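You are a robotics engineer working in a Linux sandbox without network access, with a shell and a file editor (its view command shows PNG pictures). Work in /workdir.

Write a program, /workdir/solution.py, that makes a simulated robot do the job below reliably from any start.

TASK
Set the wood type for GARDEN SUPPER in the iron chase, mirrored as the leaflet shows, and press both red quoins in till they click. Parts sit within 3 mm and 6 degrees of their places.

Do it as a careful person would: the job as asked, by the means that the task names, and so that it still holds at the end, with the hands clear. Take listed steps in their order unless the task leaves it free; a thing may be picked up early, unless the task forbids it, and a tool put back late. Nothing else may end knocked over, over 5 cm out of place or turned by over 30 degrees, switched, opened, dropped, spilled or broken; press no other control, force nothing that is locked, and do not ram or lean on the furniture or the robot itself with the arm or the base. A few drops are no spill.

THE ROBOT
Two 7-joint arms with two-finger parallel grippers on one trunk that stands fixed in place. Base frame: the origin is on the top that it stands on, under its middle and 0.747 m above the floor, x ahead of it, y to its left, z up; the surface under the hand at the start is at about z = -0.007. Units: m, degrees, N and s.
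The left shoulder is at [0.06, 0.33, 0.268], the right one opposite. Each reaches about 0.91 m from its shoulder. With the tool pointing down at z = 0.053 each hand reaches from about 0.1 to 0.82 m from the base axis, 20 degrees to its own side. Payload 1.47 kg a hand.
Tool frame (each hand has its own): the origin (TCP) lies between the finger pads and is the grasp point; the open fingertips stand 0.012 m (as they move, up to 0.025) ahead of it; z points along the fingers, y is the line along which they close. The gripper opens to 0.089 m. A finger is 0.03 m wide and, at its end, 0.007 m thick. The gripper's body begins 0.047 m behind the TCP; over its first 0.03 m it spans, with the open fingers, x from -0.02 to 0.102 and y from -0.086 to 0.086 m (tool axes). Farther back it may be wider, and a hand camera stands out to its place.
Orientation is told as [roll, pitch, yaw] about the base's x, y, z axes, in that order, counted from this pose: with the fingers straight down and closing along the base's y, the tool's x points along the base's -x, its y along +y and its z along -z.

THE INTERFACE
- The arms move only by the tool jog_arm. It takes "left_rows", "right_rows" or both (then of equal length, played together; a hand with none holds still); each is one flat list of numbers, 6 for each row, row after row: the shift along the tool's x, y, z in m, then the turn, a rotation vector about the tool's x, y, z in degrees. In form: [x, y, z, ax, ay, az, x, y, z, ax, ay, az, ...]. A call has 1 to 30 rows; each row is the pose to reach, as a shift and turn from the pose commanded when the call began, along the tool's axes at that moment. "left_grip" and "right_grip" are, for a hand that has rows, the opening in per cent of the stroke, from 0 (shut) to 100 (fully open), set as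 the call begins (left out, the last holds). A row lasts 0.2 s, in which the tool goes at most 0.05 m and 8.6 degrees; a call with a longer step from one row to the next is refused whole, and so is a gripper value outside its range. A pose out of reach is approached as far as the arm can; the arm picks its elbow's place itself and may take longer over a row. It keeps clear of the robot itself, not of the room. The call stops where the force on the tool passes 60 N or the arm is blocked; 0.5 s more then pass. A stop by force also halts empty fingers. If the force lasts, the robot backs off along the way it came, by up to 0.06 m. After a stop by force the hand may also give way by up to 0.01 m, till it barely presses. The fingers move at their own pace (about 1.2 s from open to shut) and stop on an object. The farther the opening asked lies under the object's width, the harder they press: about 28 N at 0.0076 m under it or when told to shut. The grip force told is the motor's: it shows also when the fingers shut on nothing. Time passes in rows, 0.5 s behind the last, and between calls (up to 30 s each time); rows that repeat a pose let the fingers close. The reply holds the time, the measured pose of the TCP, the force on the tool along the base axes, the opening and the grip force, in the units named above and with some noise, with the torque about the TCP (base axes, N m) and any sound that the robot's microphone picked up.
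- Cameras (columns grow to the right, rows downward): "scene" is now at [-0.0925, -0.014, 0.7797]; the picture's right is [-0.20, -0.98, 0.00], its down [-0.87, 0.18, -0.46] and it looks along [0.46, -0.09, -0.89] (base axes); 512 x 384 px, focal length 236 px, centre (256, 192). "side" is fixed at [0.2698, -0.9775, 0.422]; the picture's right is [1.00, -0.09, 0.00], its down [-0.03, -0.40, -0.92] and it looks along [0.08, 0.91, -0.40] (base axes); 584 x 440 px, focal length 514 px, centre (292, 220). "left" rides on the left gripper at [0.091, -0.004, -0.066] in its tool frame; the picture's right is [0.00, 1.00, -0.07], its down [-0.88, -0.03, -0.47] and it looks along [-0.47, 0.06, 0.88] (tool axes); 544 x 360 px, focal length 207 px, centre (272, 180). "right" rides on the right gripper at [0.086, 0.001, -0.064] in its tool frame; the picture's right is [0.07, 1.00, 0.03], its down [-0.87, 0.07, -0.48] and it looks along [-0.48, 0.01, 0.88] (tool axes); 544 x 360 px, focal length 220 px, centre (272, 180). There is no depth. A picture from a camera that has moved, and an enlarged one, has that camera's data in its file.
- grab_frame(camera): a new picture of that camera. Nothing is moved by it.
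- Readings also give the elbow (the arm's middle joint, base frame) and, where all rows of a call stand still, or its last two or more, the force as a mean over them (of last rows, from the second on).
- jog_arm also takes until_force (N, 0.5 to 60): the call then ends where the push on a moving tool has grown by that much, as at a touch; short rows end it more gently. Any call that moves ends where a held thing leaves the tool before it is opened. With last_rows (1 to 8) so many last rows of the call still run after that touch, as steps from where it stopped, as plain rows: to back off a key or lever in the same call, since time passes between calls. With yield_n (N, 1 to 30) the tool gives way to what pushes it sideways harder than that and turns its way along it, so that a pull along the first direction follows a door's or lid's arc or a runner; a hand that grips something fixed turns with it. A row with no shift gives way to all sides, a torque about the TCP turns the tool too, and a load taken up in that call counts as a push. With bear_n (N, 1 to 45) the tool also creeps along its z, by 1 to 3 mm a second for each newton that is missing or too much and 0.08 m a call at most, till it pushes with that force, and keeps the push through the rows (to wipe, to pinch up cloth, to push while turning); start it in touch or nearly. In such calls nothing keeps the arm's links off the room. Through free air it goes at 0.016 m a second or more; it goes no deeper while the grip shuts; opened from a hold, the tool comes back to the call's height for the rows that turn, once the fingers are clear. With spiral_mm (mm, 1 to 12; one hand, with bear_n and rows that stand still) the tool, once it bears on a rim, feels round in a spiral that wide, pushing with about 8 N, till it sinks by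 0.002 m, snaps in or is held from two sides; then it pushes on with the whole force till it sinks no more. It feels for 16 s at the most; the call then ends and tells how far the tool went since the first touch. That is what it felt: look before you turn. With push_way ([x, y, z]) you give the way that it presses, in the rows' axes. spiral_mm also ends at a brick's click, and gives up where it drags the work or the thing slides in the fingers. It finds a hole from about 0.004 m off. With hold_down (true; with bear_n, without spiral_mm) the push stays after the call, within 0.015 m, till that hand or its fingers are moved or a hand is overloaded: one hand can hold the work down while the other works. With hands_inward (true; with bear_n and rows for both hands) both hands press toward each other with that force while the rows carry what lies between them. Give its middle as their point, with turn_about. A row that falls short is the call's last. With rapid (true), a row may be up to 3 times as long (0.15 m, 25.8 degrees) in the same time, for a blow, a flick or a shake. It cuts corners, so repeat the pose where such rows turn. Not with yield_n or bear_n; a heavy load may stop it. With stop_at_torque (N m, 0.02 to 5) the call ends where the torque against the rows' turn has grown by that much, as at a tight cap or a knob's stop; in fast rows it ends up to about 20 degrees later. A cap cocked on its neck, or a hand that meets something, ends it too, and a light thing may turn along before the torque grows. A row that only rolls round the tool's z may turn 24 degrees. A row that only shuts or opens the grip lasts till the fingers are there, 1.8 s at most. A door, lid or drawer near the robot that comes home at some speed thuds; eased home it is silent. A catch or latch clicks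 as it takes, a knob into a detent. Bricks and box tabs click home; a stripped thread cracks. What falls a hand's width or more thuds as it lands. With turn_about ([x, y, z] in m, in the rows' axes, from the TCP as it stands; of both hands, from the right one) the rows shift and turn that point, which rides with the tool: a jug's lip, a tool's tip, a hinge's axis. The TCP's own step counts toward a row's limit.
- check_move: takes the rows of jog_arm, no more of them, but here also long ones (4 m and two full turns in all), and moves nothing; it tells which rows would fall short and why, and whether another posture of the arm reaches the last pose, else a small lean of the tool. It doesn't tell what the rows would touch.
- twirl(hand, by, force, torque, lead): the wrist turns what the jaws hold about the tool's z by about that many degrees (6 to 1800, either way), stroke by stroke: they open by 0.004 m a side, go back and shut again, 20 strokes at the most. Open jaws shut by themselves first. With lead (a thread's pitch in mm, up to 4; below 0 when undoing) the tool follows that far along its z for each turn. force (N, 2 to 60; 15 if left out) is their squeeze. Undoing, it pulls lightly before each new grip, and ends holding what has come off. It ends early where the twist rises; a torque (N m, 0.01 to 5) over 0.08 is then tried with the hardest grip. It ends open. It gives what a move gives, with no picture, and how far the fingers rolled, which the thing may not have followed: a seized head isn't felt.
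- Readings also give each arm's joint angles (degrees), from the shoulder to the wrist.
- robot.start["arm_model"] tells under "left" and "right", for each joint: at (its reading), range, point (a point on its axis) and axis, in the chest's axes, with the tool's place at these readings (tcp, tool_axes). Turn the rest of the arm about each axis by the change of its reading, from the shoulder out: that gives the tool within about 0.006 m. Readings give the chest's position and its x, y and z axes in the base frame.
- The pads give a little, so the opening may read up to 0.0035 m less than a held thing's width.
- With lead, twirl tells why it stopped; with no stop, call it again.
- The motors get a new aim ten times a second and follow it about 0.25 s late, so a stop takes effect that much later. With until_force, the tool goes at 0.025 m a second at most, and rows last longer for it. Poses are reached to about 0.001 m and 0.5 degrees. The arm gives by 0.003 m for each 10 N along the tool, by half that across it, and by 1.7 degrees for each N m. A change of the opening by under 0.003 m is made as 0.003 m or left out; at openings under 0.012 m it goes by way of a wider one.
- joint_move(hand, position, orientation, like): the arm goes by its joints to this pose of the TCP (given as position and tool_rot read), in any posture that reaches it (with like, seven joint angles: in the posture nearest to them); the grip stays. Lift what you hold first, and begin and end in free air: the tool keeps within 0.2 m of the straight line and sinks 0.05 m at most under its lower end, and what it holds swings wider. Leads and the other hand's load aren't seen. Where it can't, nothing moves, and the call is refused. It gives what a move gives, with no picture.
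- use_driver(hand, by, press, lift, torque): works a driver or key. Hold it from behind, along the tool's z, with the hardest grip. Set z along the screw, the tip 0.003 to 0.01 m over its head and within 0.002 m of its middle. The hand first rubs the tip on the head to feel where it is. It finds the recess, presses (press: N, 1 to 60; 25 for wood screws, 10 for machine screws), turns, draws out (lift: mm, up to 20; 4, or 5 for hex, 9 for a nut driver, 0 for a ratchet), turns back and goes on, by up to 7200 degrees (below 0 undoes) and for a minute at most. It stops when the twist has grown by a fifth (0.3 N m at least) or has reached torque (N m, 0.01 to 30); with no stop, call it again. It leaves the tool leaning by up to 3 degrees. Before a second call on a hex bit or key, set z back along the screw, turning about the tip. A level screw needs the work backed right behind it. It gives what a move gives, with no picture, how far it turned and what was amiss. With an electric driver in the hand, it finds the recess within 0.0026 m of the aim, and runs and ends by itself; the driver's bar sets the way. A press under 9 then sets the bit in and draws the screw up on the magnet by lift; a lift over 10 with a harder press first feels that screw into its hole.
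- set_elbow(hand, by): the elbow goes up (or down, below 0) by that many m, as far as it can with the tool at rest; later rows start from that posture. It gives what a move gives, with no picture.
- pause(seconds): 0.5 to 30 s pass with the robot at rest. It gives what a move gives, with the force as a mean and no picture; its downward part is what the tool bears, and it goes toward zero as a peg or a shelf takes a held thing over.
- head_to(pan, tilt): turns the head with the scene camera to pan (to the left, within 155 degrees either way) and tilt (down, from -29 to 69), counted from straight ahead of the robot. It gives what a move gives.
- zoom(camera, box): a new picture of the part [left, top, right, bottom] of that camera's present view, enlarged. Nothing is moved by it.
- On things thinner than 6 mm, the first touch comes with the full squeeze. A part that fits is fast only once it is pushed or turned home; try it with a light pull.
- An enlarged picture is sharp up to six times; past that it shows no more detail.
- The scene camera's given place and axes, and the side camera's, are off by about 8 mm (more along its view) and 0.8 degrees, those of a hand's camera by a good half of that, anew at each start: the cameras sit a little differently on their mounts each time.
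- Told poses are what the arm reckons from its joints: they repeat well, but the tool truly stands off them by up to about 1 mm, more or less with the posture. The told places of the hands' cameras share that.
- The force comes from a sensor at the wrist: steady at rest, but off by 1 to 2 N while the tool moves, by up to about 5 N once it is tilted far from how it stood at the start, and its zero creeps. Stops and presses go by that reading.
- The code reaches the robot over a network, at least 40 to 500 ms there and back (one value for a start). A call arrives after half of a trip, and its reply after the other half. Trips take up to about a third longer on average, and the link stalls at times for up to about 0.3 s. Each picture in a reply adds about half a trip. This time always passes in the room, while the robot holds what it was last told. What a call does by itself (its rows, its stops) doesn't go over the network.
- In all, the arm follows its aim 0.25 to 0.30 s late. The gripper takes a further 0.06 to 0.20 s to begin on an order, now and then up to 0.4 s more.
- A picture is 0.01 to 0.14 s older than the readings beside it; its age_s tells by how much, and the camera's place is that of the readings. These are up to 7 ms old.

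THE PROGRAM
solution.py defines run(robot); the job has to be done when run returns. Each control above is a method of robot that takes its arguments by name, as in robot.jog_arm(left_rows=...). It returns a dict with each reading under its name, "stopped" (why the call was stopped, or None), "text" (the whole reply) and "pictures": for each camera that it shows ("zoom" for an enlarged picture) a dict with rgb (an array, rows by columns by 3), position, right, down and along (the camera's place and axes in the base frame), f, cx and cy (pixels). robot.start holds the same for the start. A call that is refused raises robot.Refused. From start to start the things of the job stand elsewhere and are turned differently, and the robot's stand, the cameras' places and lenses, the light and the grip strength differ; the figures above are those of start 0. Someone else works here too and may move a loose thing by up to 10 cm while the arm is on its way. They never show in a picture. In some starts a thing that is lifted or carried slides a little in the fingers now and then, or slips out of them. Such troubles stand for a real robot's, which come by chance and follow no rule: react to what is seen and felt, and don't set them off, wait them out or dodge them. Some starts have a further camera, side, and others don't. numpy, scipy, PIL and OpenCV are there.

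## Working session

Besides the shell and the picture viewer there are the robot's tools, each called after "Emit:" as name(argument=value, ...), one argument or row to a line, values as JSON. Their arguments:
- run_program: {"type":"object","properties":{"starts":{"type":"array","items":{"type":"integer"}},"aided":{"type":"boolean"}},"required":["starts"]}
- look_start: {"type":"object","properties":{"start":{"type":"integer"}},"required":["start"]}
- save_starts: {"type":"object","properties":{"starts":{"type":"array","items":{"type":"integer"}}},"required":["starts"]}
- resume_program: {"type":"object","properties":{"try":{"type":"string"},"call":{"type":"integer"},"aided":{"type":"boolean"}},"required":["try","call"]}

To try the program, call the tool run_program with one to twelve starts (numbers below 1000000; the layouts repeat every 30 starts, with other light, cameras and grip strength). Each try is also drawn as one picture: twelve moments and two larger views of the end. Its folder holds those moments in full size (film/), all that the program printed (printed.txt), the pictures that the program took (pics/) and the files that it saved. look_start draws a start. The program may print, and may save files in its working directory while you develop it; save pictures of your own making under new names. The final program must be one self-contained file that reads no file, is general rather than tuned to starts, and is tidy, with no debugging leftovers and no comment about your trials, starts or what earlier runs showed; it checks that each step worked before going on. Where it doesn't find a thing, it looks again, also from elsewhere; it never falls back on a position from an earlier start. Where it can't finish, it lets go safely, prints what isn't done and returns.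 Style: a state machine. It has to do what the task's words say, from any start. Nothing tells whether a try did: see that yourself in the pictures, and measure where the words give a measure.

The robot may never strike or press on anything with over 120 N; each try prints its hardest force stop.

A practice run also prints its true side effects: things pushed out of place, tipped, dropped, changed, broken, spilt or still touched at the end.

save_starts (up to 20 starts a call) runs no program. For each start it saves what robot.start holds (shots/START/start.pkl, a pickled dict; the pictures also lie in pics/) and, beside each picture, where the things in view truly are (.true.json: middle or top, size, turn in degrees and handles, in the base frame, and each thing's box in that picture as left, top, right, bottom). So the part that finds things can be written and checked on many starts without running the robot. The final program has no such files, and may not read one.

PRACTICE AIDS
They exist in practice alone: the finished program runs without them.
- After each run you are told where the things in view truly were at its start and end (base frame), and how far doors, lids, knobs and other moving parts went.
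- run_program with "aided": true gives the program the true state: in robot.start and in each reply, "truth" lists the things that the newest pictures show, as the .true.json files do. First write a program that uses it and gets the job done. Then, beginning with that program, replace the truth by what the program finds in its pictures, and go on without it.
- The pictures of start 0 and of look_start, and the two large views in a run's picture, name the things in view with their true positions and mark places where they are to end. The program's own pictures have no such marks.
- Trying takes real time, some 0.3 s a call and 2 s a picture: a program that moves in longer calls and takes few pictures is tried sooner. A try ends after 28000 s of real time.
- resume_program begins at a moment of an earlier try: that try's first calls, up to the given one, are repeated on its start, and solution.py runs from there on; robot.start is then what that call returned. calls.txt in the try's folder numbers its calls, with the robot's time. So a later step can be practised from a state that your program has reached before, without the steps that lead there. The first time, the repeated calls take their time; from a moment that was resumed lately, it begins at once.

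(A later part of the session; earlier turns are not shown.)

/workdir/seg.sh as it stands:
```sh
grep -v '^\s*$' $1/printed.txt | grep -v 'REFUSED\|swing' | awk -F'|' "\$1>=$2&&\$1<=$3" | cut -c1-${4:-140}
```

```bash
cd /workdir; wc -l src/*.py; cat src/h_job.py
```

```text
   131 src/a_base.py
   231 src/b_shapes.py
   338 src/c_view.py
   345 src/d_find.py
   231 src/e_arm.py
   304 src/f_room.py
   189 src/g_plan.py
   726 src/h_job.py
  2495 total


# ---------------------------------------------------------------- the job

MOST_ATTEMPTS = 70                      # looks and grasps, for one slot
TOUCH = {"step": 1 * MM, "until_force": 2.5}
LOWER = {"step": 3 * MM, "until_force": 4}
RELEASE = 3.6 * MM                      # by which the fingers open inside the chase
SIDE_GAP = 3.5 * MM                     # that a part keeps from its neighbours on its way down
CALIBRATION_VIEWS = ((90, 0.17, 0, 0), (90, 0.24, 25, 0.08), (180, 0.24, 0, 0.12), (180, 0.24, 0, -0.12),
                     (-90, 0.17, 0, 0), (-90, 0.24, 25, -0.08))  # turn, height, lean, shift sideways


class CannotFinish(Exception):
    """The job can't go on."""


class Slipped(Exception):
    """The held part has left the fingers."""


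class Job:
    """A state machine: each state is a method that returns the next state, or None at the end."""

    def __init__(self, robot):
        self.link = Link(robot)
        self.arms = [Arm(self.link, name) for name in ("left", "right")]
        self.bench = Bench(self.arms)
        self.scene = self.overview = None
        self.slot = self.part = self.grasp = None
        self.holding = self.disturbed = False
        self.failed_grasps, self.false_sightings = [], []
        self.searches = iter(())

    def run(self):
        state = self.prepare
        try:
            while state:
                try:
                    state = state()
                except Slipped:
                    state = self.recover
        except Exception as reason:  # whatever ends the job, the hands have to let go
            print(f"Stopped: {reason}")
            self.let_go()
        self.bench.park_all()
        self.report()

    # ------------------------------------------------------------ states: getting to know the bench

    def prepare(self):
        """Finds the chase and its size, and calibrates the cameras on it."""
        bench = self.bench
        bench.park_all()
        self.link.call("head_to", pan=0, tilt=62)
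        self.scene = Camera(self.link, "scene")
        bench.chase = self.spot_chase()
        leaflet = find_leaflet(self.scene.whole(), bench.chase, bench.table)
        bench.set_backdrop(leaflet)
        sizes = [self.calibrate_hand(arm) for arm in self.arms]
        bench.chase_shape = ChaseShape(float(np.mean(sizes)))
        bench.table = bench.chase[2, 3] - bench.chase_shape.floor
        bench.slots = lay_out(bench.scale)
        bench.park_all()
        self.calibrate_scene()
        if leaflet:
            view = self.scene.close_up(leaflet.grown(0.04).corners())
            bench.set_backdrop(find_leaflet(view, bench.chase, bench.table) or leaflet)
        self.survey()
        return self.choose

    def choose(self):
        """Picks the next slot and the likeliest sighting of a part for it; what lies loose in the chase comes first."""
        bench, strays = self.bench, self.bench.strays()
        if self.disturbed:
            return self.check_forme
        slot = next((slot for slot in bench.slots if slot.filled is None), None)
        if slot is None:
            return self.review
        if slot is not self.slot:
            self.slot, self.failed_grasps, self.searches = slot, [], self.ways_to_search()
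        self.part = best_of(part for part in strays or bench.loose if part.kind == slot.kind) or best_of(strays)
        self.disturbed = bool(strays)
        return self.inspect if self.part else self.search

    def search(self):
        """Looks for a missing part in the next way that is left."""
        way = next(self.searches, None)
        if way is None:
            raise CannotFinish(f"no part found for {self.slot}")
        way()
        return self.choose

    def inspect(self):
        """Takes a close look at the part; one that has fallen into its slot stays there."""
        bench, slot = self.bench, self.slot
        self.count_attempt()
        part = self.part = self.look_closely(self.part)
        strays = bench.strays()
        if part not in strays:
            return self.choose if part is None or part.kind != slot.kind or strays or self.disturbed else self.plan
        if part.kind == slot.kind and part.faced and slot.takes(inv(bench.chase) @ part.pose):
            bench.loose.remove(part)
            slot.filled = placed(slot.pose, (*(inv(bench.chase) @ part.pose)[:2, 3], slot.pose[2, 3]))
            return self.check_part
        return self.plan

    def plan(self):
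        """Decides how to take the part."""
        self.count_attempt()
        self.grasp = choose_grasp(self.bench, self.part, self.slot, self.failed_grasps)
        return self.pick if self.grasp else self.make_room

    def count_attempt(self):
        self.slot.attempts += 1
        if self.slot.attempts > MOST_ATTEMPTS:
            raise CannotFinish(f"too many attempts at {self.slot}")

    def make_room(self):
        """Moves away the nearest neighbour of a part that can't be taken."""
        bench = self.bench
        others = [part for part in bench.loose if part is not self.part and part.credible]
        for other in sorted(others, key=lambda other: other.box.distance(self.part.pose[:3, 3]))[:5]:
            other = self.look_closely(other)
            if other is None:
                return self.choose
            self.grasp = moving_grasp(bench, other, self.failed_grasps)
            if self.grasp:
                self.part = other
                return self.pick
        raise CannotFinish(f"no way to take the part for {self.slot}")

    # ------------------------------------------------------------ states: handling

    def pick(self):
        """Brings the fingers down round the part, as far as they go, and shuts them."""
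        grasp, arm = self.grasp, self.grasp.arm
        tool, above = grasp.tool, grasp.tool @ shift(z=-0.05)
        self.failed_grasps.append((arm, tool))
        if not (self.bench.travel(arm, above) and arm.reaches(tool)):
            return self.plan
        arm.set_opening(grasp.opening)
        if arm.move(tool, step=5 * MM, until_force=4):
            arm.move(arm.aim @ shift(z=-0.5 * MM))
        grasp.grip = grasp.grip @ shift(z=(inv(tool) @ arm.pose)[2, 3])
        if grasp.depth > LEAST_DEPTH / 2 and self.shut_on_part():
            self.failed_grasps.pop()
            return self.lift
        arm.set_opening(grasp.opening)
        arm.move(above)
        arm.set_opening(STROKE)
        return self.inspect

    def shut_on_part(self):
        """Shuts the fingers and returns whether they hold the part well; a strip on its narrow side is taken higher."""
        grasp, arm, half = self.grasp, self.grasp.arm, self.grasp.shape.half
        if not arm.shut_on(grasp.width):
            return False
        if grasp.shape.kind == "strip" and arm.opening < half[1] + half[2] and arm.pose[2, 2] < -0.99:
            arm.set_opening(grasp.opening)
            arm.move(shift(z=-14 * MM) @ arm.aim, **TOUCH)
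            arm.move(shift(z=2 * half[1] - LEAST_DEPTH) @ arm.pose)
            self.grasp = tipping_grasp(grasp)
            return arm.shut_on(self.grasp.width)
        return grasp.rest is not None or arm.opening < grasp.width + 1.5 * MM

    def lift(self):
        arm, self.holding, self.link.slipped = self.grasp.arm, True, False
        self.bench.loose.remove(self.part)
        arm.move(shift(z=0.02) @ arm.aim @ shift(z=-0.025), step=0.015)
        self.check_hold()
        return self.carry if self.grasp.rest is None else self.put_aside

    def carry(self):
        """Brings the part over its slot, and sees how it sits in the fingers and where the chase is."""
        grasp, arm = self.grasp, self.grasp.arm
        arrived = self.bench.travel(arm, self.tool_at(SIDE_GAP, -SIDE_GAP, 0.036), grasp.load)
        self.check_hold()
        if not arrived:
            self.failed_grasps.append((arm, grasp.tool))
            return self.put_aside
        if not self.measure_grip():
            return self.put_aside
        before = self.bench.chase
        tracked = self.track_chase(arm)
        self.check_hold()
        if not tracked or apart(before, self.bench.chase) > 0.01:
            self.disturbed = True
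            return self.put_aside
        return {"strip": self.set_strip, "quoin": self.set_quoin}.get(self.slot.kind, self.set_block)

    def put_aside(self):
        """Puts the held part down on a free spot, to take it anew from there."""
        bench, grasp, arm, tried = self.bench, self.grasp, self.grasp.arm, []
        if grasp.rest is None:
            grasp.rest = np.eye(4)
        for pose in resting_places(bench, grasp, self.overview):
            if sum(apart(pose, other) < 0.03 for other in tried) > 1:
                continue
            tried.append(pose)
            tool = pose @ grasp.grip
            arrived = bench.travel(arm, shift(z=0.035) @ tool, grasp.load) and arm.reaches(tool)
            self.check_hold()
            if arrived and not arm.move(shift(z=9 * MM) @ tool, **LOWER):
                arm.move(shift(z=-20 * MM) @ tool, **TOUCH)
                self.check_hold()
                self.part = Part(grasp.shape, arm.pose @ inv(grasp.grip), 1.0, grasp.part.faced)
                bench.loose.append(self.part)
                self.release(RELEASE if grasp.shape.kind == "strip" else 12 * MM)
                return self.inspect
        raise CannotFinish("no free spot to put a part down")

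    def recover(self):
        """Looks for a part that has slipped out: under the hand, then farther and farther off, then in the chase."""
        bench, arm, shape = self.bench, self.grasp.arm, self.grasp.shape
        self.holding, self.disturbed = False, True
        under = (arm.pose @ inv(self.grasp.grip))[:2, 3]
        arm.move(shift(z=0.04) @ arm.aim, step=0.01)
        arm.set_opening(STROKE)
        for point in (under, *bench.spots(under)[:6], bench.chase[:2, 3]):
            if self.look_for(shape, point):
                break
        return self.choose

    def set_block(self):
        """Lowers a block beside its place and slides it up to its neighbour; a row's last one slides over the wall."""
        slot, arm = self.slot, self.grasp.arm
        low = max(1.2 * MM, slot.rim + 1 * MM - self.fingertips()[:, 2].min())
        height = self.bench.chase_shape.height + 2.5 * MM if slot.ends_row else low
        gap = -SIDE_GAP if slot.row else -2 * MM
        neighbour = self.bench.slots[self.bench.slots.index(slot) - 1]
        beside = SIDE_GAP + (max(0, (neighbour.filled - neighbour.pose)[0, 3]) if slot.column else 0)
        if not self.lower(beside, gap, height):
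            return self.back_out
        x = self.slide_left(gap, max(height, self.held_offset()[2] + 0.3 * MM))
        for ease in (0.9 * MM, 0.2 * MM, 1.6 * MM):
            arm.move(self.tool_at(x + ease * (1 if slot.ends_row else 0.5), gap, height))
            if not slot.ends_row or self.lower(x + ease, gap, low):
                return self.leave_part()
        return self.back_out

    def set_strip(self):
        """Dips one end of a strip in and up to the wall, then lowers the other, a finger's room off the row."""
        slot, arm, wall = self.slot, self.grasp.arm, self.bench.chase_shape.height
        by_wall = slot.row == len(ROWS) - 2
        gap = -16.3 * MM * self.bench.scale if by_wall else -RIB_THICKNESS - 2 * SIDE_GAP
        low = wall + 0.8 * MM - self.fingertips()[:, 2].min() if by_wall else 1 * MM
        if not self.lower(2 * SIDE_GAP, gap, wall, pitch=-5):
            return self.back_out
        x = self.slide_left(gap, wall, pitch=-5, doubt=4 * MM)
        for ease in (1.1 * MM, 0.4 * MM, 1.8 * MM):
            arm.move(self.tool_at(x + ease, gap, wall, -5))
            stopped = arm.move(self.tool_at(x + ease, gap, max(low, 4 * MM)), self.tool_at(x + ease, gap, low), **TOUCH)
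            self.check_hold()
            if not stopped or self.held_offset()[2] < wall - 3.5 * MM:
                return self.leave_part()
        return self.back_out

    def set_quoin(self):
        """Lowers a quoin between the last strip and the wall, and pushes it as hard as the grip allows."""
        arm = self.grasp.arm
        for y in np.array([0.6, -0.3, 1.5, -1.2, 2.4]) * MM:
            arm.move(self.tool_at(0, y, self.slot.rim + 4 * MM), **LOWER)
            if self.lower(0, y, 4 * MM):
                break
            arm.move(shift(z=3 * MM) @ arm.aim)
        else:
            return self.back_out
        heard = len(self.link.sounds)
        arm.move(self.tool_at(0, y, -8 * MM), step=1 * MM, until_force=14)
        arm.move(shift(z=-0.5 * MM) @ arm.pose)
        state = self.leave_part()
        self.slot.clicked = self.clicked_since(heard)
        return state

    def back_out(self):
        """Lifts a part that would not go in."""
        arm, self.disturbed = self.grasp.arm, True
        arm.move(shift(z=0.035) @ arm.aim, step=0.01)
        self.check_hold()
        return self.put_aside

    def check_part(self):
        """Sees that the part stands where it was left."""
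        slot, bench = self.slot, self.bench
        view = bench.at_work[0].camera.close_up(slot.shape.bounds.grown(0.015).moved(bench.chase @ slot.filled).corners())
        if not self.stands(slot, [view], slot.filled):
            self.take_back(slot)
            return self.inspect
        if slot.kind == "quoin":
            return self.choose if slot.clicked else self.press_quoin
        if slot.kind == "strip":
            return self.close_up_row
        return self.check_forme if slot.ends_row else self.choose

    def check_forme(self):
        """Sees where the set blocks are. Those that have slid are pushed back; from one that is lost on, all is set anew."""
        bench, filled, front = self.bench, self.bench.filled(), self.bench.front_row()
        views = self.views_of(*bench.slots)
        lost = [slot for slot in filled if slot.shape.relief and not self.find_in_lane(slot, views)]
        bench.drag_strips()
        bench.loose = [part for part in bench.loose if bench.has_room_for(part)]
        self.disturbed = False
        if not filled or bench.strays() or front[0].kind == "quoin":
            return self.choose
        slid = min(slot.lag for slot in filled) < -2 * SIDE_GAP
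        pushes_askew = front[0].row > 0 and front[-1].pose[0, 3] + front[-1].shape.half[0] < 10 * MM
        if lost or (slid and pushes_askew):
            for slot in filled[filled.index((lost or front)[0]):]:
                self.take_back(slot)
            return self.choose
        if front[0].kind == "strip":
            front[0].filled = shift(y=-bench.room_left()) @ front[0].pose
        last_letters = front[-1].ends_row and front[0].row == len(ROWS) - 3
        return self.close_up_row if slid or last_letters or front[0].kind == "strip" else self.choose
< truncated lines 325-463 >
            yield partial(self.look_around, point)
        yield self.survey
        for point in everywhere:
            yield partial(self.look_around, point)
        for point in everywhere if self.slot.shape.relief else ():
            yield partial(self.look_for_tumbled, self.slot.shape, shift(*point), 0.095)

    def look_around(self, point):
        """Looks down on the surroundings of a point with a hand's camera; returns the sightings that are new."""
        bench, known = self.bench, self.bench.loose
        spot = Box(shift(*point[:2], bench.table), (0.02, 0.02, 0))
        view = bench.look(bench.arms_for(spot.pose[:3, 3]), spot, (0, 0, 0.28), 0.15)
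        found = find_parts([view], bench.table, bench.scale) if view else []
        return [part for part in self.note_glimpses([part for part in found if part.credible])
                if not any(old.kind == part.kind and old.credible and old.coincides(part) for old in known)]

    def view_pair(self, box, margin):
        """Two close-ups of a box, from either side of its x axis."""
        across, arms = levelled(box.pose)[:3, 1] * 0.06, self.bench.arms_for(box.pose[:3, 3])
        sides = sorted((across, -across), key=lambda way: norm(box.pose[:3, 3] + way - arms[0].pose[:3, 3]))
        views = [self.bench.look(arms, box, way + (0, 0, 0.17), margin) for way in sides]
        return [view for view in views if view]

    def look_closely(self, expected):
        """The part at a sighting, or where it has gone from there; None if there is none."""
        return self.look_at(expected) or (self.look_for(expected.shape, expected.pose[:2, 3]) if expected.credible else None)

    def look_at(self, expected):
        """The part at a sighting, as close views show it; None if nothing is there."""
        bench = self.bench
        bench.loose = [part for part in bench.loose if part is not expected]
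        if expected.shape.relief and expected.pose[2, 2] < 0.8:
            return self.look_for_tumbled(expected.shape, expected.pose @ resting_frames(expected.pose)[0], 0.02)
        views = self.view_pair(expected.box, 0.04)
        strips = [expected.pose] * (expected.kind == "strip")
        for ground in self.grounds_near(expected.pose) if len(views) == 2 else ():
            near = [part for part in self.note([part for part in find_parts(views, ground, bench.scale, strips) if part.score > 0.6])
                    if apart(part.pose, expected.pose) < (0.05 if part.kind == expected.kind else 0.012)]
            if near:
                return self.turn_up(min(near, key=lambda part: apart(part.pose, expected.pose)))
        self.false_sightings.append(expected)
        return None

    def look_for(self, shape, point):
        """A part of that shape near a point where none was known, as close views show it; or None."""
        for part in sorted(self.look_around(point), key=lambda part: -part.score):
            found = part.kind == shape.kind and self.look_at(part)
            if found:
                return found
        return self.look_for_tumbled(shape, shift(*point), 0.095) if shape.relief else None

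    def grounds_near(self, pose, radius=0.02):
        """The levels on which a part that near to a pose can lie."""
        bench = self.bench
        near = bench.chase_shape.bounds.moved(bench.chase).distance(pose[:3, 3]) < radius
        return [bench.table] + [bench.chase[2, 3] + height for height in (0, 10 * MM, 20 * MM)] * int(near)

    def side_views(self, pose, margin):
        """Slanting views of a place from four sides."""
        spot = Box(levelled(pose), (0.02, 0.02, 0))
        for quarter in range(4):
            way = apply(turn(z=yaw_of(pose) + 90 + 90 * quarter), (0.13, 0, 0.15))
            view = self.bench.look(self.bench.arms_for(pose[:3, 3]), spot, way, margin)
            if view:
                yield view

    def turn_up(self, part):
        """Settles on which face a quoin lies, and squares up a part that is all but level."""
        if part.kind == "quoin" and not part.faced:
            faces = [part.pose @ turn(x=angle) for angle in (0, 90, 180, 270)]
            views = list(self.side_views(part.pose, 0.04))
            seen = best_of(fit_part(views, part.shape, face, 2.5 * MM, (3, 3, 3, 5, 5, 5))
                           for face in faces if any(stripe_seen(view, part.shape, face) for view in views))
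            part.pose, part.faced = (seen.pose, True) if seen else (min(faces, key=lambda face: face[2, 2]), False)
        frame = resting_frames(part.pose)[0]
        lying = part.box.reframed(frame)
        if 2 * abs(lying.pose[2, :2]) @ lying.half[:2] < 4.2 * MM:
            part.pose = levelled(part.pose @ frame) @ inv(frame)
        return part

    def look_for_tumbled(self, shape, pose, radius):
        """A block that lies on any face that near to a pose, or None; a doubtful find is looked at from other sides."""
        bench = self.bench
        for _ in range(2):
            pose = placed(pose, (*pose[:2, 3], bench.table + 0.012))
            views = list(self.side_views(pose, radius + 0.02))
            grounds = sorted({*self.grounds_near(pose, radius), bench.table + 6 * MM, bench.table + 14 * MM})
            part = len(views) > 1 and find_tumbled(views, shape, pose[:2, 3], radius, grounds, bench.things()[1:])
            if not part or part.score < 0.58:
                break
            if part.credible:
                return next(map(self.turn_up, self.note([part])), None)
            pose, radius = placed(turn(z=yaw_of(pose) + 45), part.pose[:3, 3]), 0.03
        return None

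    def views_of(self, *slots):
        """Two close-ups of these slots; the chase's pose is brought up to date."""
        corners = np.vstack([slot.shape.bounds.moved(pose).corners()
                             for slot in slots for pose in (slot.pose, slot.filled) if pose is not None])
        views = self.view_pair(Box.between(corners.min(axis=0), corners.max(axis=0)).moved(self.bench.chase), 0.012)
        if views and not self.track_chase(self.bench.at_work[0]) and self.disturbed:
            self.bench.park_all()
            self.bench.chase = self.spot_chase()
        return views

    def find_in_lane(self, slot, views):
        """Whether a set block stands where it was, or has only slid to or from the seats; its place is noted."""
        if self.sits(slot, views, slot.filled):
            return True
        offsets = grid(np.arange(-3, 4, 1.5) * MM, np.arange(2 * MM, -self.bench.room_left() - 0.01, -1.5 * MM))
        guess = max((shift(*offset) @ slot.pose for offset in offsets),
                    key=lambda pose: sum(glyph_match(view, slot.shape, self.bench.chase @ pose) for view in views))
        return self.sits(slot, views, guess) or self.sits(slot, self.views_of(slot), slot.filled)

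    def stands(self, slot, views, where):
        """Whether these views, or else new ones, show a slot's part at that pose in the chase."""
        return self.sits(slot, views, where) or self.sits(slot, self.views_of(slot), where)

    def sits(self, slot, views, where):
        """Whether the views show a slot's part at that pose in the chase; if so, its place is noted."""
        if not views:
            return False
        bench, is_strip = self.bench, slot.kind == "strip"
        fit = partial(fit_part, [view.told_from(bench.chase) for view in views], slot.shape, reach=2.5 * MM,
                      loose=(3, 3, 2, 0 if is_strip else 2, 2, 4) if len(views) > 1 else (3, 3, 0, 0, 0, 4),
                      screens=[box.grown(-0.5 * MM) for box in bench.chase_shape.walls + bench.contents(without=slot)])
        rival = fit(shift(y=-5 * MM) @ where).score - 0.15 if is_strip else 0
        for guess in (where, shift(-1.5 * MM, 1.5 * MM) @ where):
            seen = fit(guess)
            roll, pitch, yaw = rotvec(inv(where) @ seen.pose)
            near = abs(seen.pose - where)[:3, 3].max() < 3 * MM and abs(yaw) < 6 and np.hypot(roll, pitch) < 9
            if near and seen.score > max(rival, 0.6 if slot.shape.relief else 0.4):
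                slot.filled = placed(where, (*seen.pose[:2, 3], where[2, 3]))
                return True
        return False

    def measure_grip(self):
        """Sees how the part sits in the fingers; returns whether it can be set from that grip."""
        grasp, arm, slot = self.grasp, self.grasp.arm, self.slot
        view = arm.camera.close_up(grasp.load.grown(0.012).moved(arm.pose).corners()).told_from(arm.pose)
        meant, fits = inv(grasp.grip), []
        for x, z, pitch in sorted(grid((0, -4, 4, -8, 8), (0, -3, 3), (0, -8, 8)), key=norm):
            guess = shift(x * MM, 0, z * MM + 0.02) @ turn(y=pitch) @ shift(z=-0.02) @ meant
            fits.append(fit_part([view], grasp.shape, guess, 3 * MM, (4, 1, 3, 1, 6, 1)))
            if fits[-1].score > 0.78:
                break
        seen = max(fits, key=lambda fit: fit.score - 0.012 * norm((fit.pose - meant)[:3, 3]) / MM)
        if seen.score < 0.5:
            return False
        grasp.grip = inv(seen.pose)
        tips = self.fingertips()
        overhang = slot.column > 0 and slot.shape.relief and tips[:, 0].min() < 0.5 * MM - slot.shape.half[0]
        too_deep = tips[:, 2].min() < slot.rim - {"strip": 6.5 * MM, "quoin": 2 * MM}.get(slot.kind, 2.5 * MM)
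        return not overhang and not too_deep and grasp.grip[2, 2] < -np.cos(np.radians(10))

    # ------------------------------------------------------------ moving in the chase

    def tool_at(self, x, y, z, pitch=0.0):
        """The tool's pose that holds the part that far off its slot."""
        return self.bench.chase @ shift(x, y, z) @ self.slot.pose @ turn(y=pitch) @ self.grasp.grip

    def held_offset(self):
        """How far the held part is off its slot."""
        return (inv(self.bench.chase) @ self.grasp.arm.pose @ inv(self.grasp.grip) - self.slot.pose)[:3, 3]

    def fingertips(self):
        """The corners of the fingertips, from the middle of the held part's foot."""
        return self.grasp.fingertips + (0, 0, self.grasp.shape.half[2])

    def check_hold(self):
        arm = self.grasp.arm
        if self.link.slipped or not arm.squeezes or arm.opening < self.grasp.width - 4 * MM:
            raise Slipped

    def lower(self, x, y, z, pitch=0.0):
        """Lowers the held part straight down to that offset from its slot; returns whether it got there."""
        arm = self.grasp.arm
        arm.move(self.tool_at(x, y, self.held_offset()[2], pitch), self.tool_at(x, y, z, pitch), **LOWER)
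        self.check_hold()
        return self.held_offset()[2] < z + 2.5 * MM

    def slide_left(self, y, z, pitch=0.0, doubt=1.5 * MM):
        """Slides the held part left till it touches, once more and higher if that comes early; returns its offset."""
        arm = self.grasp.arm
        for lift in (0, 1.2 * MM):
            if lift:
                arm.move(self.tool_at(self.held_offset()[0] + 1 * MM, y, z + lift, pitch))
            arm.move(self.tool_at(-4 * MM - doubt, y, z + lift, pitch), **TOUCH)
            self.check_hold()
            if self.held_offset()[0] < doubt:
                break
        return self.held_offset()[0]

    def release(self, by):
        """Opens the fingers by that much and draws the hand back."""
        arm, self.holding = self.grasp.arm, False
        arm.set_opening(arm.opening + by)
        arm.move(arm.aim @ shift(z=-0.02), shift(z=0.02) @ arm.aim @ shift(z=-0.03), step=0.008)
        arm.set_opening(STROKE)

    def leave_part(self):
        x, y, _ = self.held_offset()
        self.slot.filled = shift(max(x, -2 * MM), y) @ self.slot.pose
        self.release(RELEASE)
        return self.check_part

    def take_back(self, slot):
        """Counts a slot's part as loose again."""
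        self.part = Part(slot.shape, self.bench.chase @ slot.filled, 1.0)
        self.bench.loose.append(self.part)
        slot.filled, self.disturbed = None, True

    def point_at(self, arm, point):
        """Brings the nearly shut fingertips over a point of the chase, broad side to the rows; returns the pose there."""
        poses = [self.bench.chase @ shift(*point) @ turn(z=yaw) @ DOWN @ shift(z=-tip_length(0.002)) for yaw in (0, 180)]
        if arm.opening > 5 * MM:
            arm.set_opening(2 * MM)
        for pose in sorted(poses, key=lambda pose: angle_between(pose, arm.pose)):
            if self.bench.travel(arm, placed(pose, (*pose[:2, 3], self.bench.chase[2, 3] + 0.06))):
                return pose
        raise CannotFinish("the hand does not get over the chase")

    def push(self, arm, slots):
        """Pushes the parts of these slots away from the seats with a fingertip; returns whether they went all the way."""
        way, middle = self.bench.chase[:3, 1], slots[0].pose[1, 3]
        behind = slots[0].shape.half[1] + (SHUT_TIP if slots[0].kind == "strip" else RIB_THICKNESS)
        widest = self.bench.chase_shape.inner[0] - FINGER_HALF_WIDTH - 3 * MM
        x = np.clip(np.mean([slot.filled[0, 3] for slot in slots]), -widest, widest)
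        start = min(slot.filled[1, 3] for slot in slots) - 6 * MM
        tool = self.point_at(arm, (x, start - behind, 7 * MM))
        if arm.move(shift(z=7 * MM) @ tool, **LOWER) or arm.move(tool, step=1 * MM, until_force=1.5):
            arm.move(shift(z=0.4 * MM) @ arm.aim)
        home = shift(*way * (middle - start)) @ arm.aim
        for _ in range(2):
            if not arm.move(shift(*way * -3 * MM) @ home, step=2 * MM, until_force=5):
                break
        arm.move(shift(*way * 3 * MM) @ home, **TOUCH)
        arrived = (home - arm.pose)[:3, 3] @ way < 4 * MM
        arm.move(shift(*way * -5 * MM) @ arm.aim, step=2 * MM)
        arm.move(shift(z=0.04) @ arm.aim, step=0.01)
        return arrived

    def clicked_since(self, count):
        """Whether the last telling sound since so many were heard was a catch taking."""
        telling = re.findall("snap|click|pop", " ".join(self.link.sounds[count:]))
        return bool(telling) and telling[-1] != "pop"

    # ------------------------------------------------------------ ending

    def let_go(self):
        """Puts down what is held."""
        if self.holding:
            try:
                self.put_aside()
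            except Slipped:
                pass
            except CannotFinish:
                self.grasp.arm.move(shift(z=-0.15) @ self.grasp.arm.aim, **LOWER)
                self.release(RELEASE)

    def report(self):
        slots = self.bench.slots
        undone = [f"{slot} is not in its place" for slot in slots if slot.filled is None]
        undone += [f"{slot} has not clicked" for slot in slots if slot.kind == "quoin" and not slot.clicked]
        if undone or not slots:
            print("Not done: " + ("; ".join(undone) or "no type is set"))
        else:
            print("Done: the type is set and both quoins have clicked.")


def run(robot):
    Job(robot).run()
```

```bash
cd /workdir; sed -n 325,465p src/h_job.py
```

```text
            short = [slot for group in groups if set(group) & set(loose) and not self.push(arm, group) for slot in group]
            arm.set_opening(STROKE)
            for slot in () if short else bench.filled()[:-len(row)]:
                slot.filled = slot.pose
            views = self.views_of(*row)
            loose = [slot for slot in row if (slot in short and slot.kind == "strip") or not self.stands(slot, views, slot.pose)]
            if not loose:
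                return self.choose
        for slot in row[row.index(loose[0]):]:
            self.take_back(slot)
        return self.choose

    def press_quoin(self):
        """Presses on the quoin with the shut fingers till it clicks."""
        slot, arm = self.slot, self.bench.at_work[0]
        for force in (25, 40, 48):
            heard, top = len(self.link.sounds), apply(slot.pose, (0, -2 * MM, slot.shape.half[2]))
            tool = self.point_at(arm, top + (0, 0, 12 * MM))
            arm.move(shift(z=-16 * MM) @ tool, **TOUCH)
            arm.move(shift(z=-22 * MM) @ arm.aim, step=1 * MM, until_force=force)
            arm.move(shift(z=0.03) @ tool, step=0.01)
            if self.clicked_since(heard):
                slot.clicked = True
                break
        arm.set_opening(STROKE)
        if slot.clicked:
            return self.choose
        self.take_back(slot)
        return self.plan

    def review(self):
        """Looks over the finished forme."""
        for row in range(len(ROWS)):
            slots = [slot for slot in self.bench.slots if slot.row == row]
            views = self.views_of(*slots)
            for slot in slots:
                if not self.stands(slot, views, slot.pose):
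                    slot.filled = None
        return None

    # ------------------------------------------------------------ looking

    def spot_chase(self):
        """The chase's rough pose, from the scene camera."""
        level = self.bench.table + 3 * MM
        for x, y in itertools.product((0.32, 0.2, 0.45), (0, -0.15, 0.15, -0.3, 0.3)):
            view = self.scene.close_up(Box(shift(x, y), (0.18, 0.22, 0)).corners())
            pose = find_chase(view, self.bench.chase_shape, level, self.bench.contents())
            if pose is not None:
                return placed(levelled(pose), view.on_level(view.project(pose[:3, 3]), level))
        raise CannotFinish("the chase was not found")

    def calibrate_hand(self, arm):
        """Sets the mount of a hand's camera and the chase's pose from views of the chase; returns its size."""
        bench = self.bench
        for _ in range(3):
            views = []
            for yaw, height, lean, aside in CALIBRATION_VIEWS:
                pose = turn(z=yaw_of(bench.chase) + 90 + yaw) @ DOWN @ turn(y=lean)
                camera = pose @ arm.camera.on_carrier
                eye = bench.chase[:3, 3] + camera[:3, 2] * (0.7, 0.7, 1) * height / camera[2, 2] + pose[:3, 1] * aside
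                pose = placed(pose, eye - camera[:3, 3])
                if bench.clearance(pose, hand_spheres(arm.opening), bench.fixtures) > 0.03 and bench.travel(arm, pose):
                    views.append(arm.camera.close_up(Box(bench.chase, (0.115, 0.115, 0.01)).corners()))
            found = calibrate(views, bench.chase_shape, bench.chase[2, 3])
            if found and found[2] > 0.7:
                bench.chase, size, _, arm.camera.mount = found
                return size
            bench.park_all()
            bench.chase = self.spot_chase()
        raise CannotFinish(f"the {arm.name} camera does not show the chase clearly")

    def calibrate_scene(self):
        bench = self.bench
        view = self.scene.close_up(Box(bench.chase, (0.13, 0.13, 0)).corners())
        seen = find_chase(view, bench.chase_shape, bench.chase[2, 3])
        if seen is not None:
            view.mount = inv(view.told) @ shift(*(bench.chase - seen)[:3, 3]) @ view.told
            fit_edges([view], bench.chase_shape, bench.chase, 3 * MM, (0, 0, 0, 0, 0, 0.2, 0, 8, 8, 12, 0.8, 0.8, 0.8))
            self.scene.mount = view.mount

    def track_chase(self, arm):
        """Updates the chase's pose from a hand's camera, in doubt from higher up; returns whether it was seen."""
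        bench, load, start = self.bench, self.grasp.load if self.holding else None, inv(self.bench.chase) @ arm.aim

        def fitted(method, margin):
            view = arm.camera.close_up(bench.chase_shape.bounds.grown((margin, margin, 0)).moved(bench.chase).corners())
            view.screens += [load.grown(2 * MM).moved(arm.pose)] if load else []
            return method(view, bench.chase_shape, bench.chase, bench.contents())

        pose, share = fitted(follow_chase, 0.015)
        high = placed(levelled(arm.aim @ DOWN) @ DOWN, bench.chase[:3, 3] + (0, 0, 0.2))
        raised = share < 0.82 and bench.travel(arm, high, load)
        if raised:
            found, share = fitted(search_chase, 0.08)
            pose = pose if apart(pose, found) < 1.5 * MM else found
        if share < 0.5:
            return False
        bench.chase = levelled(pose)
        return not (raised and load) or bench.travel(arm, bench.chase @ start, load)

    def note(self, parts):
        """Enters sightings of loose parts in place of older ones; returns those that can be real."""
        bench = self.bench
        parts = [part for part in parts if bench.has_room_for(part)]
        bench.loose = parts + [old for old in bench.loose if not any(old.coincides(new) for new in parts)]
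        return parts

    def note_glimpses(self, parts):
        """Enters sightings from a single view, but not the chase's seats or what has twice proved false."""
        bench = self.bench
        seats = Box(bench.chase @ shift(y=SEAT[1] * bench.scale), (0.06, 0.025, 1))
        return self.note([part for part in parts if (part.shape.relief or seats.distance(part.pose[:3, 3]) > 0) and sum(
            part.kind == other.kind and apart(part.pose, other.pose) < 0.015 for other in self.false_sightings) < 2])

    def survey(self):
        """Looks over the whole bench with the scene camera."""
        bench, parts = self.bench, []
        bench.park_all()
        self.overview = self.scene.close_up(Box(shift(0.33), (0.22, 0.5, 0)).corners())
        for x, y in itertools.product((0.07, 0.27, 0.48), (0.4, 0.16, -0.08, -0.32, -0.54)):
            parts += find_parts([self.scene.close_up(Box(shift(x, y), (0.135, 0.17, 0)).corners())], bench.table, bench.scale)
        self.false_sightings = []
        self.note_glimpses(distinct(parts))

    def ways_to_search(self):
        """First what the arms hide from the scene camera, then that camera again, then all the bench by hand."""
        hidden = [arm.shoulder[:2] + (x, y * arm.side) for x, y in ((0.14, 0), (0.1, 0.15), (0.04, -0.14)) for arm in self.arms]
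        everywhere = self.bench.spots(self.bench.chase[:2, 3])
        for point in filter(self.bench.covers, hidden):
            yield partial(self.look_around, point)
        yield self.survey
        for point in everywhere:
            yield partial(self.look_around, point)
        for point in everywhere if self.slot.shape.relief else ():
            yield partial(self.look_for_tumbled, self.slot.shape, shift(*point), 0.095)

    def look_around(self, point):
        """Looks down on the surroundings of a point with a hand's camera; returns the sightings that are new."""
        bench, known = self.bench, self.bench.loose
        spot = Box(shift(*point[:2], bench.table), (0.02, 0.02, 0))
```

```bash
cd /workdir; ls runs/035_start106 | grep -v '^v' | head; ls runs/035_start106/v* | tail -8; cat dev/tail.py | head -150
```

```text
calls.txt
film
film.png
meta.pkl
pics
printed.txt
solution.py
runs/035_start106/v0940.png
runs/035_start106/v0942.png
runs/035_start106/v0944.png
runs/035_start106/v0945.png
runs/035_start106/v0947.png
runs/035_start106/v0949.png
runs/035_start106/v0951.png
runs/035_start106/v0952.png


# ================================================================ development tracing (not in the final program)
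import time, pickle, traceback, functools
np.set_printoptions(precision=1, suppress=True, linewidth=200)
J = None; NCALL = [0]; TRUTH = []
def P(*a): print('%d|%.0f' % (NCALL[0], J.link.readings['clock'] if J else 0), *a)
def tk(t):
    k = t['name'].replace('letter ', '').replace(' block', '').replace('spacing ', ''); return k.upper() if len(k) == 1 else k
def desc(p):
    if p is None: return 'None'
    s = '%s %.2f %s yaw%.0f tilt%.0f%s' % (p.kind, p.score, (p.pose[:3, 3] * 1e3).round().astype(int), yaw_of(p.pose), np.degrees(np.arccos(np.clip(p.pose[2, 2], -1, 1))), '' if p.faced else ' UNFACED')
    T = [t for t in J.link.readings.get('truth') or [] if tk(t) == p.kind and norm(np.array(t['centre']) - p.pose[:3, 3]) < .03]
    if T: s += ' err%s y%.0f T%d' % ((p.box.pose[:3, 3] - T[0]['centre']) * 1e3, wrap(2 * (yaw_of(p.pose) - T[0]['yaw'])) / 2 if p.shape.reversible else wrap(yaw_of(p.pose) - T[0]['yaw']), T[0]['tilt'])
    return s
def hook(cls, name, after, before=None):
    f = getattr(cls, name)
    @functools.wraps(f)
    def g(self, *a, **k):
        b = before(self, *a) if before else None
        r = f(self, *a, **k); after(self, r, b, *a, **k); return r
    setattr(cls, name, g)
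def _call(s, r, b, control, **k):
    NCALL[0] += 1
    if r.get('stopped') and 'as much as was asked' not in r['stopped']: P('  STOP', control, r['stopped'][:150])
    for l in r['text'].splitlines():
        if l.startswith('heard'): P('  HEARD', l)
        if 'short' in l: P('  SHORT', control, l[:170])
hook(Link, 'call', _call)
def _view(s, v, b, pic):
    v.id = NCALL[0]
    META[v.id] = dict(mount=v.mount, screens=[(x.pose, x.half) for x in v.screens], pic={k: x for k, x in pic.items() if k != 'rgb'})
    cv2.imwrite('v%04d.png' % v.id, np.asarray(pic['rgb'])[:, :, ::-1])
META = {}
hook(Camera, '_view', _view)
def ch(s): return '%s %.2f' % (s.bench.chase[:3, 3] * 1e3, yaw_of(s.bench.chase))
def F(s): return s.bench.chase[:3, :3].T @ s.grasp.arm.force
hook(Job, 'calibrate_hand', lambda s, r, b, a: P('cal', a.name, round(r, 4), ch(s)))
hook(Job, 'survey', lambda s, r, b: P('survey', '; '.join('%s %.2f (%.0f,%.0f)%s' % (p.kind, p.score, *p.pose[:2, 3] * 1e3, '' if p.upright else 'L') for p in s.bench.loose), 'leaflet', (s.bench.fixtures[-1].pose @ shift(-s.bench.fixtures[-1].half[0], 0, s.bench.fixtures[-1].half[2]))[:3, 3] * 1e3))
hook(Job, 'look_at', lambda s, r, b, e: P('LOOK', s.slot, '->', desc(r)))
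hook(Job, 'look_around', lambda s, r, b, p: P('  around', np.array(p) * 1e3, [desc(x)[:24] for x in r]))
hook(Job, 'look_for_tumbled', lambda s, r, b, sh, p, rad: P('  tumbled', p[:2, 3] * 1e3, desc(r)))
hook(Job, 'pick', lambda s, r, b: P('  pick', s.grasp.arm.name, 'cost %.1f lean %.0f open %.1f w %.1f/%.1f' % (s.grasp.cost, np.degrees(np.arccos(min(1, -s.grasp.tool[2, 2]))), (s.grasp.opening - s.grasp.width) * 500, s.grasp.arm.opening * 1e3, s.grasp.width * 1e3), '->', r.__name__ if s.grasp.rest is None or r.__name__ != 'lift' else 'aside %.0f' % s.grasp.progress))
hook(Job, 'measure_grip', lambda s, r, b: P('  grip', r, 'score %.2f' % max(FITS[b[1]:]), len(FITS) - b[1], (inv(s.grasp.grip) - inv(b[0]))[:3, 3] * 1e3, rotvec(inv(s.grasp.grip) @ b[0]), 'tip %.1f at %.0f' % (s.fingertips()[:, 2].min() * 1e3, inv(s.grasp.grip)[0, 3] * 1e3), ' '.join(desc(Part(s.grasp.shape, s.grasp.arm.pose @ inv(s.grasp.grip), 0)).split('tilt')[1:])), lambda s: (s.grasp.grip, len(FITS)))
hook(Job, 'track_chase', lambda s, r, b, a: (P('  chase', r, ch(s), 'share', ' HIGH '.join('%.2f' % x for x in CS)), CS.clear()))
hook(Job, 'lower', lambda s, r, b, *a, **k: (not r or s.link.readings['stopped']) and P('  lower', r, np.array(a) * 1e3, s.held_offset() * 1e3, F(s)))
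hook(Job, 'slide_left', lambda s, r, b, *a, **k: P('  slide', r is not None, s.held_offset() * 1e3, F(s)))
hook(Job, 'leave_part', lambda *a: None, lambda s: P('  leave', s.held_offset() * 1e3, F(s)))
hook(Job, 'sits', lambda s, r, b, slot, v, w: P('  sits', slot.kind, r, '%.2f' % LAST[0].score, (LAST[0].pose - slot.pose)[:3, 3] * 1e3, rotvec(LAST[0].pose)))
MOVES = []
hook(Arm, 'move', lambda s, r, b, *a, **k: MOVES.append((s.pose, s.force, bool(r))))
hook(Job, 'push', lambda s, r, b, arm, sl: P('  push', r, *['%s%s%s' % (apply(inv(s.bench.chase), m[0][:3, 3])[1:] * 1e3 - (1e3 * (sl[0].pose[1, 3] - sl[0].shape.half[1]), 24.4), (s.bench.chase[:3, :3].T @ m[1])[1:], '*' * m[2]) for m in MOVES[-4:-1]], round(arm.opening * 1e3, 1)))
hook(Bench, '_go', lambda s, r, b, arm, goal, load: r or P('  NOGO', arm.name, goal[:3, 3] * 1e3, arm.joints, arm.solve(goal)))
hook(Arm, 'swing', lambda s, r, b, p, q: (r or abs(s.joints - q).max() > 12) and P('  swing', r, b, q, s.joints), lambda s, *a: s.joints)
for n in ('put_aside', 'recover', 'back_out', 'make_room', 'press_quoin', 'review', 'check_forme'):
    hook(Job, n, lambda *a: None, lambda s, n=n: P('  ' + n.upper()))
hook(Bench, '_unfold', lambda s, r, b, arm, sp: P('  UNFOLD', b, arm.joints), lambda s, arm, sp: arm.joints)
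hook(Job, 'take_back', lambda s, r, b, sl: P('  TAKEBACK', sl))
hook(Job, 'let_go', lambda *a: None, lambda s: print(traceback.format_exc()[-900:]))
FITS = []; LAST = [None]; SHARES = []
_fp = fit_part; _fe = fit_edges
def fit_part(*a, **k):
    r = _fp(*a, **k); FITS.append(r.score); LAST[0] = r; return r
def fit_edges(*a, **k):
    r = _fe(*a, **k); SHARES.append(r[1]); return r
CS = []; _fc = follow_chase; _sc = search_chase
def follow_chase(*a):
    r = _fc(*a); CS.append(r[1]); return r
def search_chase(*a):
    r = _sc(*a); CS[-1] = r[1]; return r
DROPS = 0
def harness(robot):
    rng = np.random.default_rng(int(abs(robot.start['left_position'][0]) * 1e4) + int(robot.start['pictures']['scene']['rgb'].sum() % 1000))
    plan = set(rng.choice(20, DROPS, replace=False).tolist()); edge = [bool(DROPS)]; carry = Job.carry
    def f(s):
        i = s.bench.slots.index(s.slot); g = s.grasp; arm = g.arm
        if s.slot.kind == 'strip' and edge[0]:
            edge[0] = False; g.rest = turn(x=75)
            for pose in itertools.islice(free_poses(s.bench, g, s.overview), 6):
                if s.bench.travel(arm, pose @ g.grip, g.load): break
        elif i in plan:
            plan.remove(i)
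            pose = s.bench.chase @ shift(*rng.uniform(-.07, .07, 2), .036 + g.shape.half[2]) @ turn(z=rng.uniform(-60, 60)) @ turn(*rng.uniform(-12, 12, 2)) @ g.grip
            s.bench.travel(arm, shift(z=.012) @ pose, g.load)
        else: return carry(s)
        P('  DROP', s.slot, (inv(s.bench.chase) @ arm.pose)[:3, 3] * 1e3); arm.set_opening(arm.opening + .012); raise Slipped
    f.__name__ = 'carry'; Job.carry = f
def run(robot):
    harness(robot)
    global J
    t0 = time.time(); J = Job(robot)
    f = Link.call
    def limited(s, *a, **k):
        if NCALL[0] > LIMIT: raise RuntimeError('call limit')
        try: return f(s, *a, **k)
        except robot.Refused as e: P('  REFUSED', a, str(e)[:200]); raise
    Link.call = limited
    try: J.run()
    except Exception: print(traceback.format_exc()[-1500:])
    finally:
        b = J.bench
        pickle.dump(dict(views=META, chase=b.chase, scale=b.scale, table=b.table), open('meta.pkl', 'wb'))
        print('real %.0f cpu %.0f' % (time.time() - t0, time.process_time()), 'set', sum(s.filled is not None for s in b.slots))
        print(' ' * 3000)
LIMIT = 1300
```

```bash
cd /workdir; sh seg.sh runs/035_start106 660 760 150; grep -A60 REVIEW runs/035_start106/printed.txt | cut -c1-110 | head -40
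```

```text
661|1232 LOOK S (row 5, place 6) -> S 0.90 [434 -94   9] yaw-177 tilt0 err[ 0.7  0.3 -0.2] y0 T0
666|1241   pick right cost 0.9 lean 0 open 7.0 w 28.7/28.9 -> lift
668|1244   STOP joint_move stopped (right hand): the held thing left the tool; the commanded pose is now the measured one
668|1244   NOGO right [288.7  25.   71.8] [ 33.7   6.9   6.1 135.6  -1.4  37.5  16.2] [ 57.2   6.4   0.  138.2  -0.   35.3 -26. ]
668|1244   RECOVER
672|1249   around [399.5 -50.1] ['S 0.80 [422 -80   1] yaw', 'strip 0.75 [315 108   3]']
676|1259 LOOK S (row 5, place 6) -> S 0.91 [418 -80   9] yaw-151 tilt0 err[0.8 0.4 0.1] y0 T0
676|1259   CHECK_FORME
684|1276   chase True [321.5  90.3  -1.8] -96.79 share 0.86
684|1276   sits N False 0.76 [0.8 0.5 3. ] [ 0.4 -2.1 -0.1]
684|1276   sits N False 0.76 [0.8 0.5 3. ] [ 0.5 -2.1 -0.1]
691|1283   chase True [322.4  88.9  -1.4] -96.66 share 0.67 HIGH 0.85
691|1283   sits N True 0.84 [-1.8 -0.9  0.3] [-1.7 -0.1  0.4]
691|1283   sits E True 0.81 [-1.8 -0.5  2.4] [ 0.  -0.2  0.1]
691|1283   sits D True 0.89 [-2.3 -0.6  2.3] [-0.3  0.1 -0.1]
691|1283   sits R True 0.87 [-3.  -0.7  2.3] [-0.8  0.4 -0.5]
691|1283   sits A False 0.86 [-3.2 -0.7  2.6] [-1.  -1.  -0.1]
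691|1283   sits A True 0.86 [-3.3 -0.7  2.6] [-1.  -0.9 -0.1]
691|1283   sits G False 0.81 [-3.4 -0.5  2.3] [0.6 0.8 0.3]
691|1283   sits G True 0.81 [-3.4 -0.5  2.3] [0.6 0.8 0.3]
691|1283   sits leaf True 0.82 [-2.6  0.2  1. ] [-1.   2.1  0.7]
691|1283   sits daisy True 0.88 [-2.3 -0.2  0.9] [-2.5 -1.4  0.5]
691|1283   sits leaf True 0.82 [-2.1  0.1  1.7] [-0.4 -1.  -0.2]
691|1283   sits R True 0.82 [-1.8 -2.9  0.5] [-0.8 -1.2  0.1]
691|1283   sits E True 0.82 [-2.6 -3.2  0.1] [-0.5  1.5  0.2]
691|1283   sits P True 0.87 [-2.4 -3.8  0.3] [-0.6  0.2  0.1]
691|1283   sits P True 0.87 [-2.4 -3.2  0.5] [-0.3 -0.9  0.2]
691|1283   sits U True 0.81 [-3.3 -3.5  0.9] [-0.9  1.  -0.2]
695|1293 LOOK S (row 5, place 6) -> None
697|1321   around [314.6 107.9] ['strip 0.75 [546  61   1]']
701|1332 LOOK S (row 5, place 6) -> None
701|1332   CHECK_FORME
711|1353   chase True [321.4  90.6   0.9] -96.51 share 0.81 HIGH 0.90
711|1353   sits N True 0.77 [0.9 0.6 0.6] [-0.3 -0.6 -0.3]
711|1353   sits E True 0.83 [0.1 0.7 0.4] [ 0.2 -1.  -0.7]
711|1353   sits D True 0.91 [-0.7  0.5  0.2] [-0.2  0.5  0.8]
711|1353   sits R True 0.84 [-1.2  0.4  0.3] [-0.8  0.  -0.9]
711|1353   sits A True 0.83 [-1.7  0.3  0.6] [-1.1 -0.8 -0.8]
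711|1353   sits G True 0.80 [-1.7  0.5  0.1] [ 1.1 -0.   0.4]
711|1353   sits leaf True 0.84 [-0.7  1.2 -1.3] [-2.2  0.5  0.3]
711|1353   sits daisy True 0.90 [-0.4  1.5 -1. ] [ 0.2 -2.2 -0.5]
711|1353   sits leaf True 0.80 [-0.   1.2 -0.4] [ 0.  -2.2 -0.7]
711|1353   sits R True 0.84 [-1.1 -1.8 -1.8] [-0.8  2.   0.3]
711|1353   sits E True 0.88 [-0.7 -2.  -2.1] [-0.7 -0.4  0.6]
711|1353   sits P True 0.89 [-0.7 -2.7 -2.1] [-0.4 -1.6  0.3]
711|1353   sits P True 0.84 [-0.7 -2.1 -1.8] [-0.3 -2.4  0.9]
711|1353   sits U True 0.77 [-2.1 -2.4 -1.4] [-0.8  0.8 -0.4]
715|1359 LOOK S (row 5, place 6) -> S 0.89 [418 -79   9] yaw-151 tilt0 err[0.8 0.6 0.6] y-0 T0
720|1370   pick right cost 0.9 lean 0 open 7.0 w 28.7/28.9 -> lift
724|1374   grip True score 0.77 45 [0.5 0.1 0. ] [0.3 0.4 0.4] tip 12.6 at 8 1 err[0.2 1.1 1.2] y-0 T0
725|1374   chase True [321.5  90.7   1.1] -96.55 share 0.99
727|1380   slide True [-2.8 -3.8 12.2] [ 1.  -0.1 -0.3]
729|1383   leave [-2.5 -3.9  1.3] [ 0.  -0.1 -0.3]
733|1388   sits S True 0.89 [-1.8 -3.7  0. ] [0.  0.  0.4]
733|1388   CHECK_FORME
741|1402   chase True [324.1  88.4   1.8] -96.97 share 0.71 HIGH 0.76
741|1402   sits N True 0.72 [ 0.1 -2.1  2.4] [ 1.6 -2.3 -1.3]
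741|1402   sits E False 0.37 [-2.3  1.7 -0.4] [ 1.8  0.1 -1.8]
741|1402   sits E True 0.79 [-2.4 -2.5 -0.7] [ 0.3 -0.2 -0.3]
741|1402   sits D True 0.63 [-3.3  1.7 -2.2] [ 1.6  0.8 -1. ]
741|1402   sits R False 0.83 [-3.9  0.9 -4.8] [1.6 2.4 0.8]
741|1402   sits R True 0.86 [-3.9 -2.4 -0.8] [-0.1  0.8  0.1]
741|1402   sits A True 0.85 [-4.2 -2.4 -0.5] [-0.4 -0.3  0.1]
741|1402   sits G True 0.83 [-4.2 -2.2 -0.8] [0.1 0.9 0.2]
741|1402   sits leaf False 0.54 [-1.4  0.7  2.9] [ 0.5  0.2 -1.9]
741|1402   sits leaf True 0.84 [-3.  -1.9 -2.2] [-1.1  1.   0.8]
741|1402   sits daisy False 0.52 [-2.4  2.3 -0.6] [ 0.5  0.1 -0.4]
741|1402   sits daisy True 0.91 [-2.7 -1.8 -1.9] [-1.8 -2.1  0.7]
741|1402   sits leaf False 0.03 [-1.8  4.3  3.3] [0.5 0.  0.3]
741|1402   sits leaf True 0.82 [-2.6 -1.5 -1.5] [-0.5 -1.2  0.1]
741|1402   sits R True 0.73 [-0.6 -2.3  0.4] [ 3.9 -3.2  0.7]
741|1402   sits E True 0.72 [-2.3 -2.5  0.9] [ 3.   1.4 -0.7]
741|1402   sits P True 0.81 [-2.6 -2.9  1.1] [ 3.3 -0.2  0.3]
741|1402   sits P True 0.66 [-3.  -1.8 -1.5] [ 1.4 -0.6  2.2]
741|1402   sits U True 0.77 [-4.  -2.7  1.5] [ 1.2 -0.7  0.7]
741|1402   sits S True 0.87 [-2.7 -5.9 -2.2] [-0.5 -2.  -0.4]
750|1422   push True [-16.9   6.6][-0.4 -0.2] [-16.1   7.2][-1.7  0.8]* [-20.5   7.2][-0.3  0.1] 1.7
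758|1434   push True [-16.4   7.4][-0.3  0.2] [-16.2   7.3][-1.1  0.3]* [-20.6   6.8][-0.2 -0.2] 1.7
903|1700   REVIEW
911|1711   chase True [323.1  90.6   1.3] -96.80 share 0.60 HIGH 0.95
911|1711   sits N False -0.03 [-2.8  1.4  1.5] [ 1.7 -0.  -0.3]
918|1720   chase True [323.   89.3  -0.1] -96.73 share 0.75 HIGH 0.83
918|1720   sits N True 0.83 [-0.6 -0.3 -0.8] [-0.5  0.3 -0.2]
918|1720   sits E True 0.91 [-0.2 -0.  -1.7] [ 0.6 -1.5  0.1]
918|1720   sits D True 0.90 [-0.6 -0.3 -1.5] [-0.5 -0.3 -0.4]
918|1720   sits R True 0.89 [-0.9 -0.5 -1.7] [-1.3 -0.2 -0.3]
918|1720   sits A True 0.91 [-1.2 -0.3 -1.3] [-0.   0.1  0. ]
918|1720   sits G True 0.94 [-0.6 -0.3 -1.4] [-0.5 -0.5 -0. ]
925|1728   chase True [322.8  89.5  -0.4] -96.78 share 0.63 HIGH 1.00
925|1728   sits strip True 0.50 [-0.8 -0.3 -1.1] [ 0.  -0.5  0.2]
930|1734   chase True [322.   89.7  -1.3] -96.79 share 1.00
930|1734   sits leaf True 0.89 [-1.   0.6 -0.8] [-0.6  0.2  0.2]
930|1734   sits daisy True 0.89 [-1.3  0.8 -0.6] [-0.3 -0.4  0.1]
930|1734   sits leaf True 0.86 [-1.1  0.6 -0.1] [-0.6 -0.8  0. ]
935|1738   chase True [322.3  89.8  -1.6] -96.77 share 0.93
935|1738   sits strip True 0.73 [-1.1  0.8 -0.6] [ 0.   0.1 -0.2]
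940|1742   chase True [322.2  90.   -1.7] -96.76 share 1.00
940|1742   sits R True 0.88 [-0.5  1.4 -0.5] [-0.4 -0.3  0.1]
940|1742   sits E True 0.89 [-0.4  1.3 -0.2] [-1.1 -1.2  0.3]
940|1742   sits P True 0.91 [-1.   1.3 -0.2] [-0.7  0.4  0.4]
940|1742   sits P True 0.89 [-1.5  1.2  0.1] [-1.7  1.8 -0.2]
940|1742   sits U True 0.92 [-1.5  1.2  0.3] [-1.6  0.1  0.1]
940|1742   sits S True 0.90 [-0.9  1.3  0.4] [-0.9 -0.2  0.3]
947|1749   chase True [322.7  89.   -1.6] -96.70 share 0.51 HIGH 0.99
947|1749   sits strip True 0.94 [-1.5  0.5  0.1] [-0.  -0.1 -0.1]
952|1755   chase True [322.2  89.9  -1.8] -96.69 share 0.88
952|1755   sits quoin True 0.59 [ 0.2 -0.4 -0. ] [-3.   0.3  0. ]
952|1755   sits quoin True 0.65 [0.  0.1 0.3] [-0.4 -0.2  0.5]
Done: the type is set and both quoins have clicked.
real 2100 cpu 282 set 20
                                                                                                              
```

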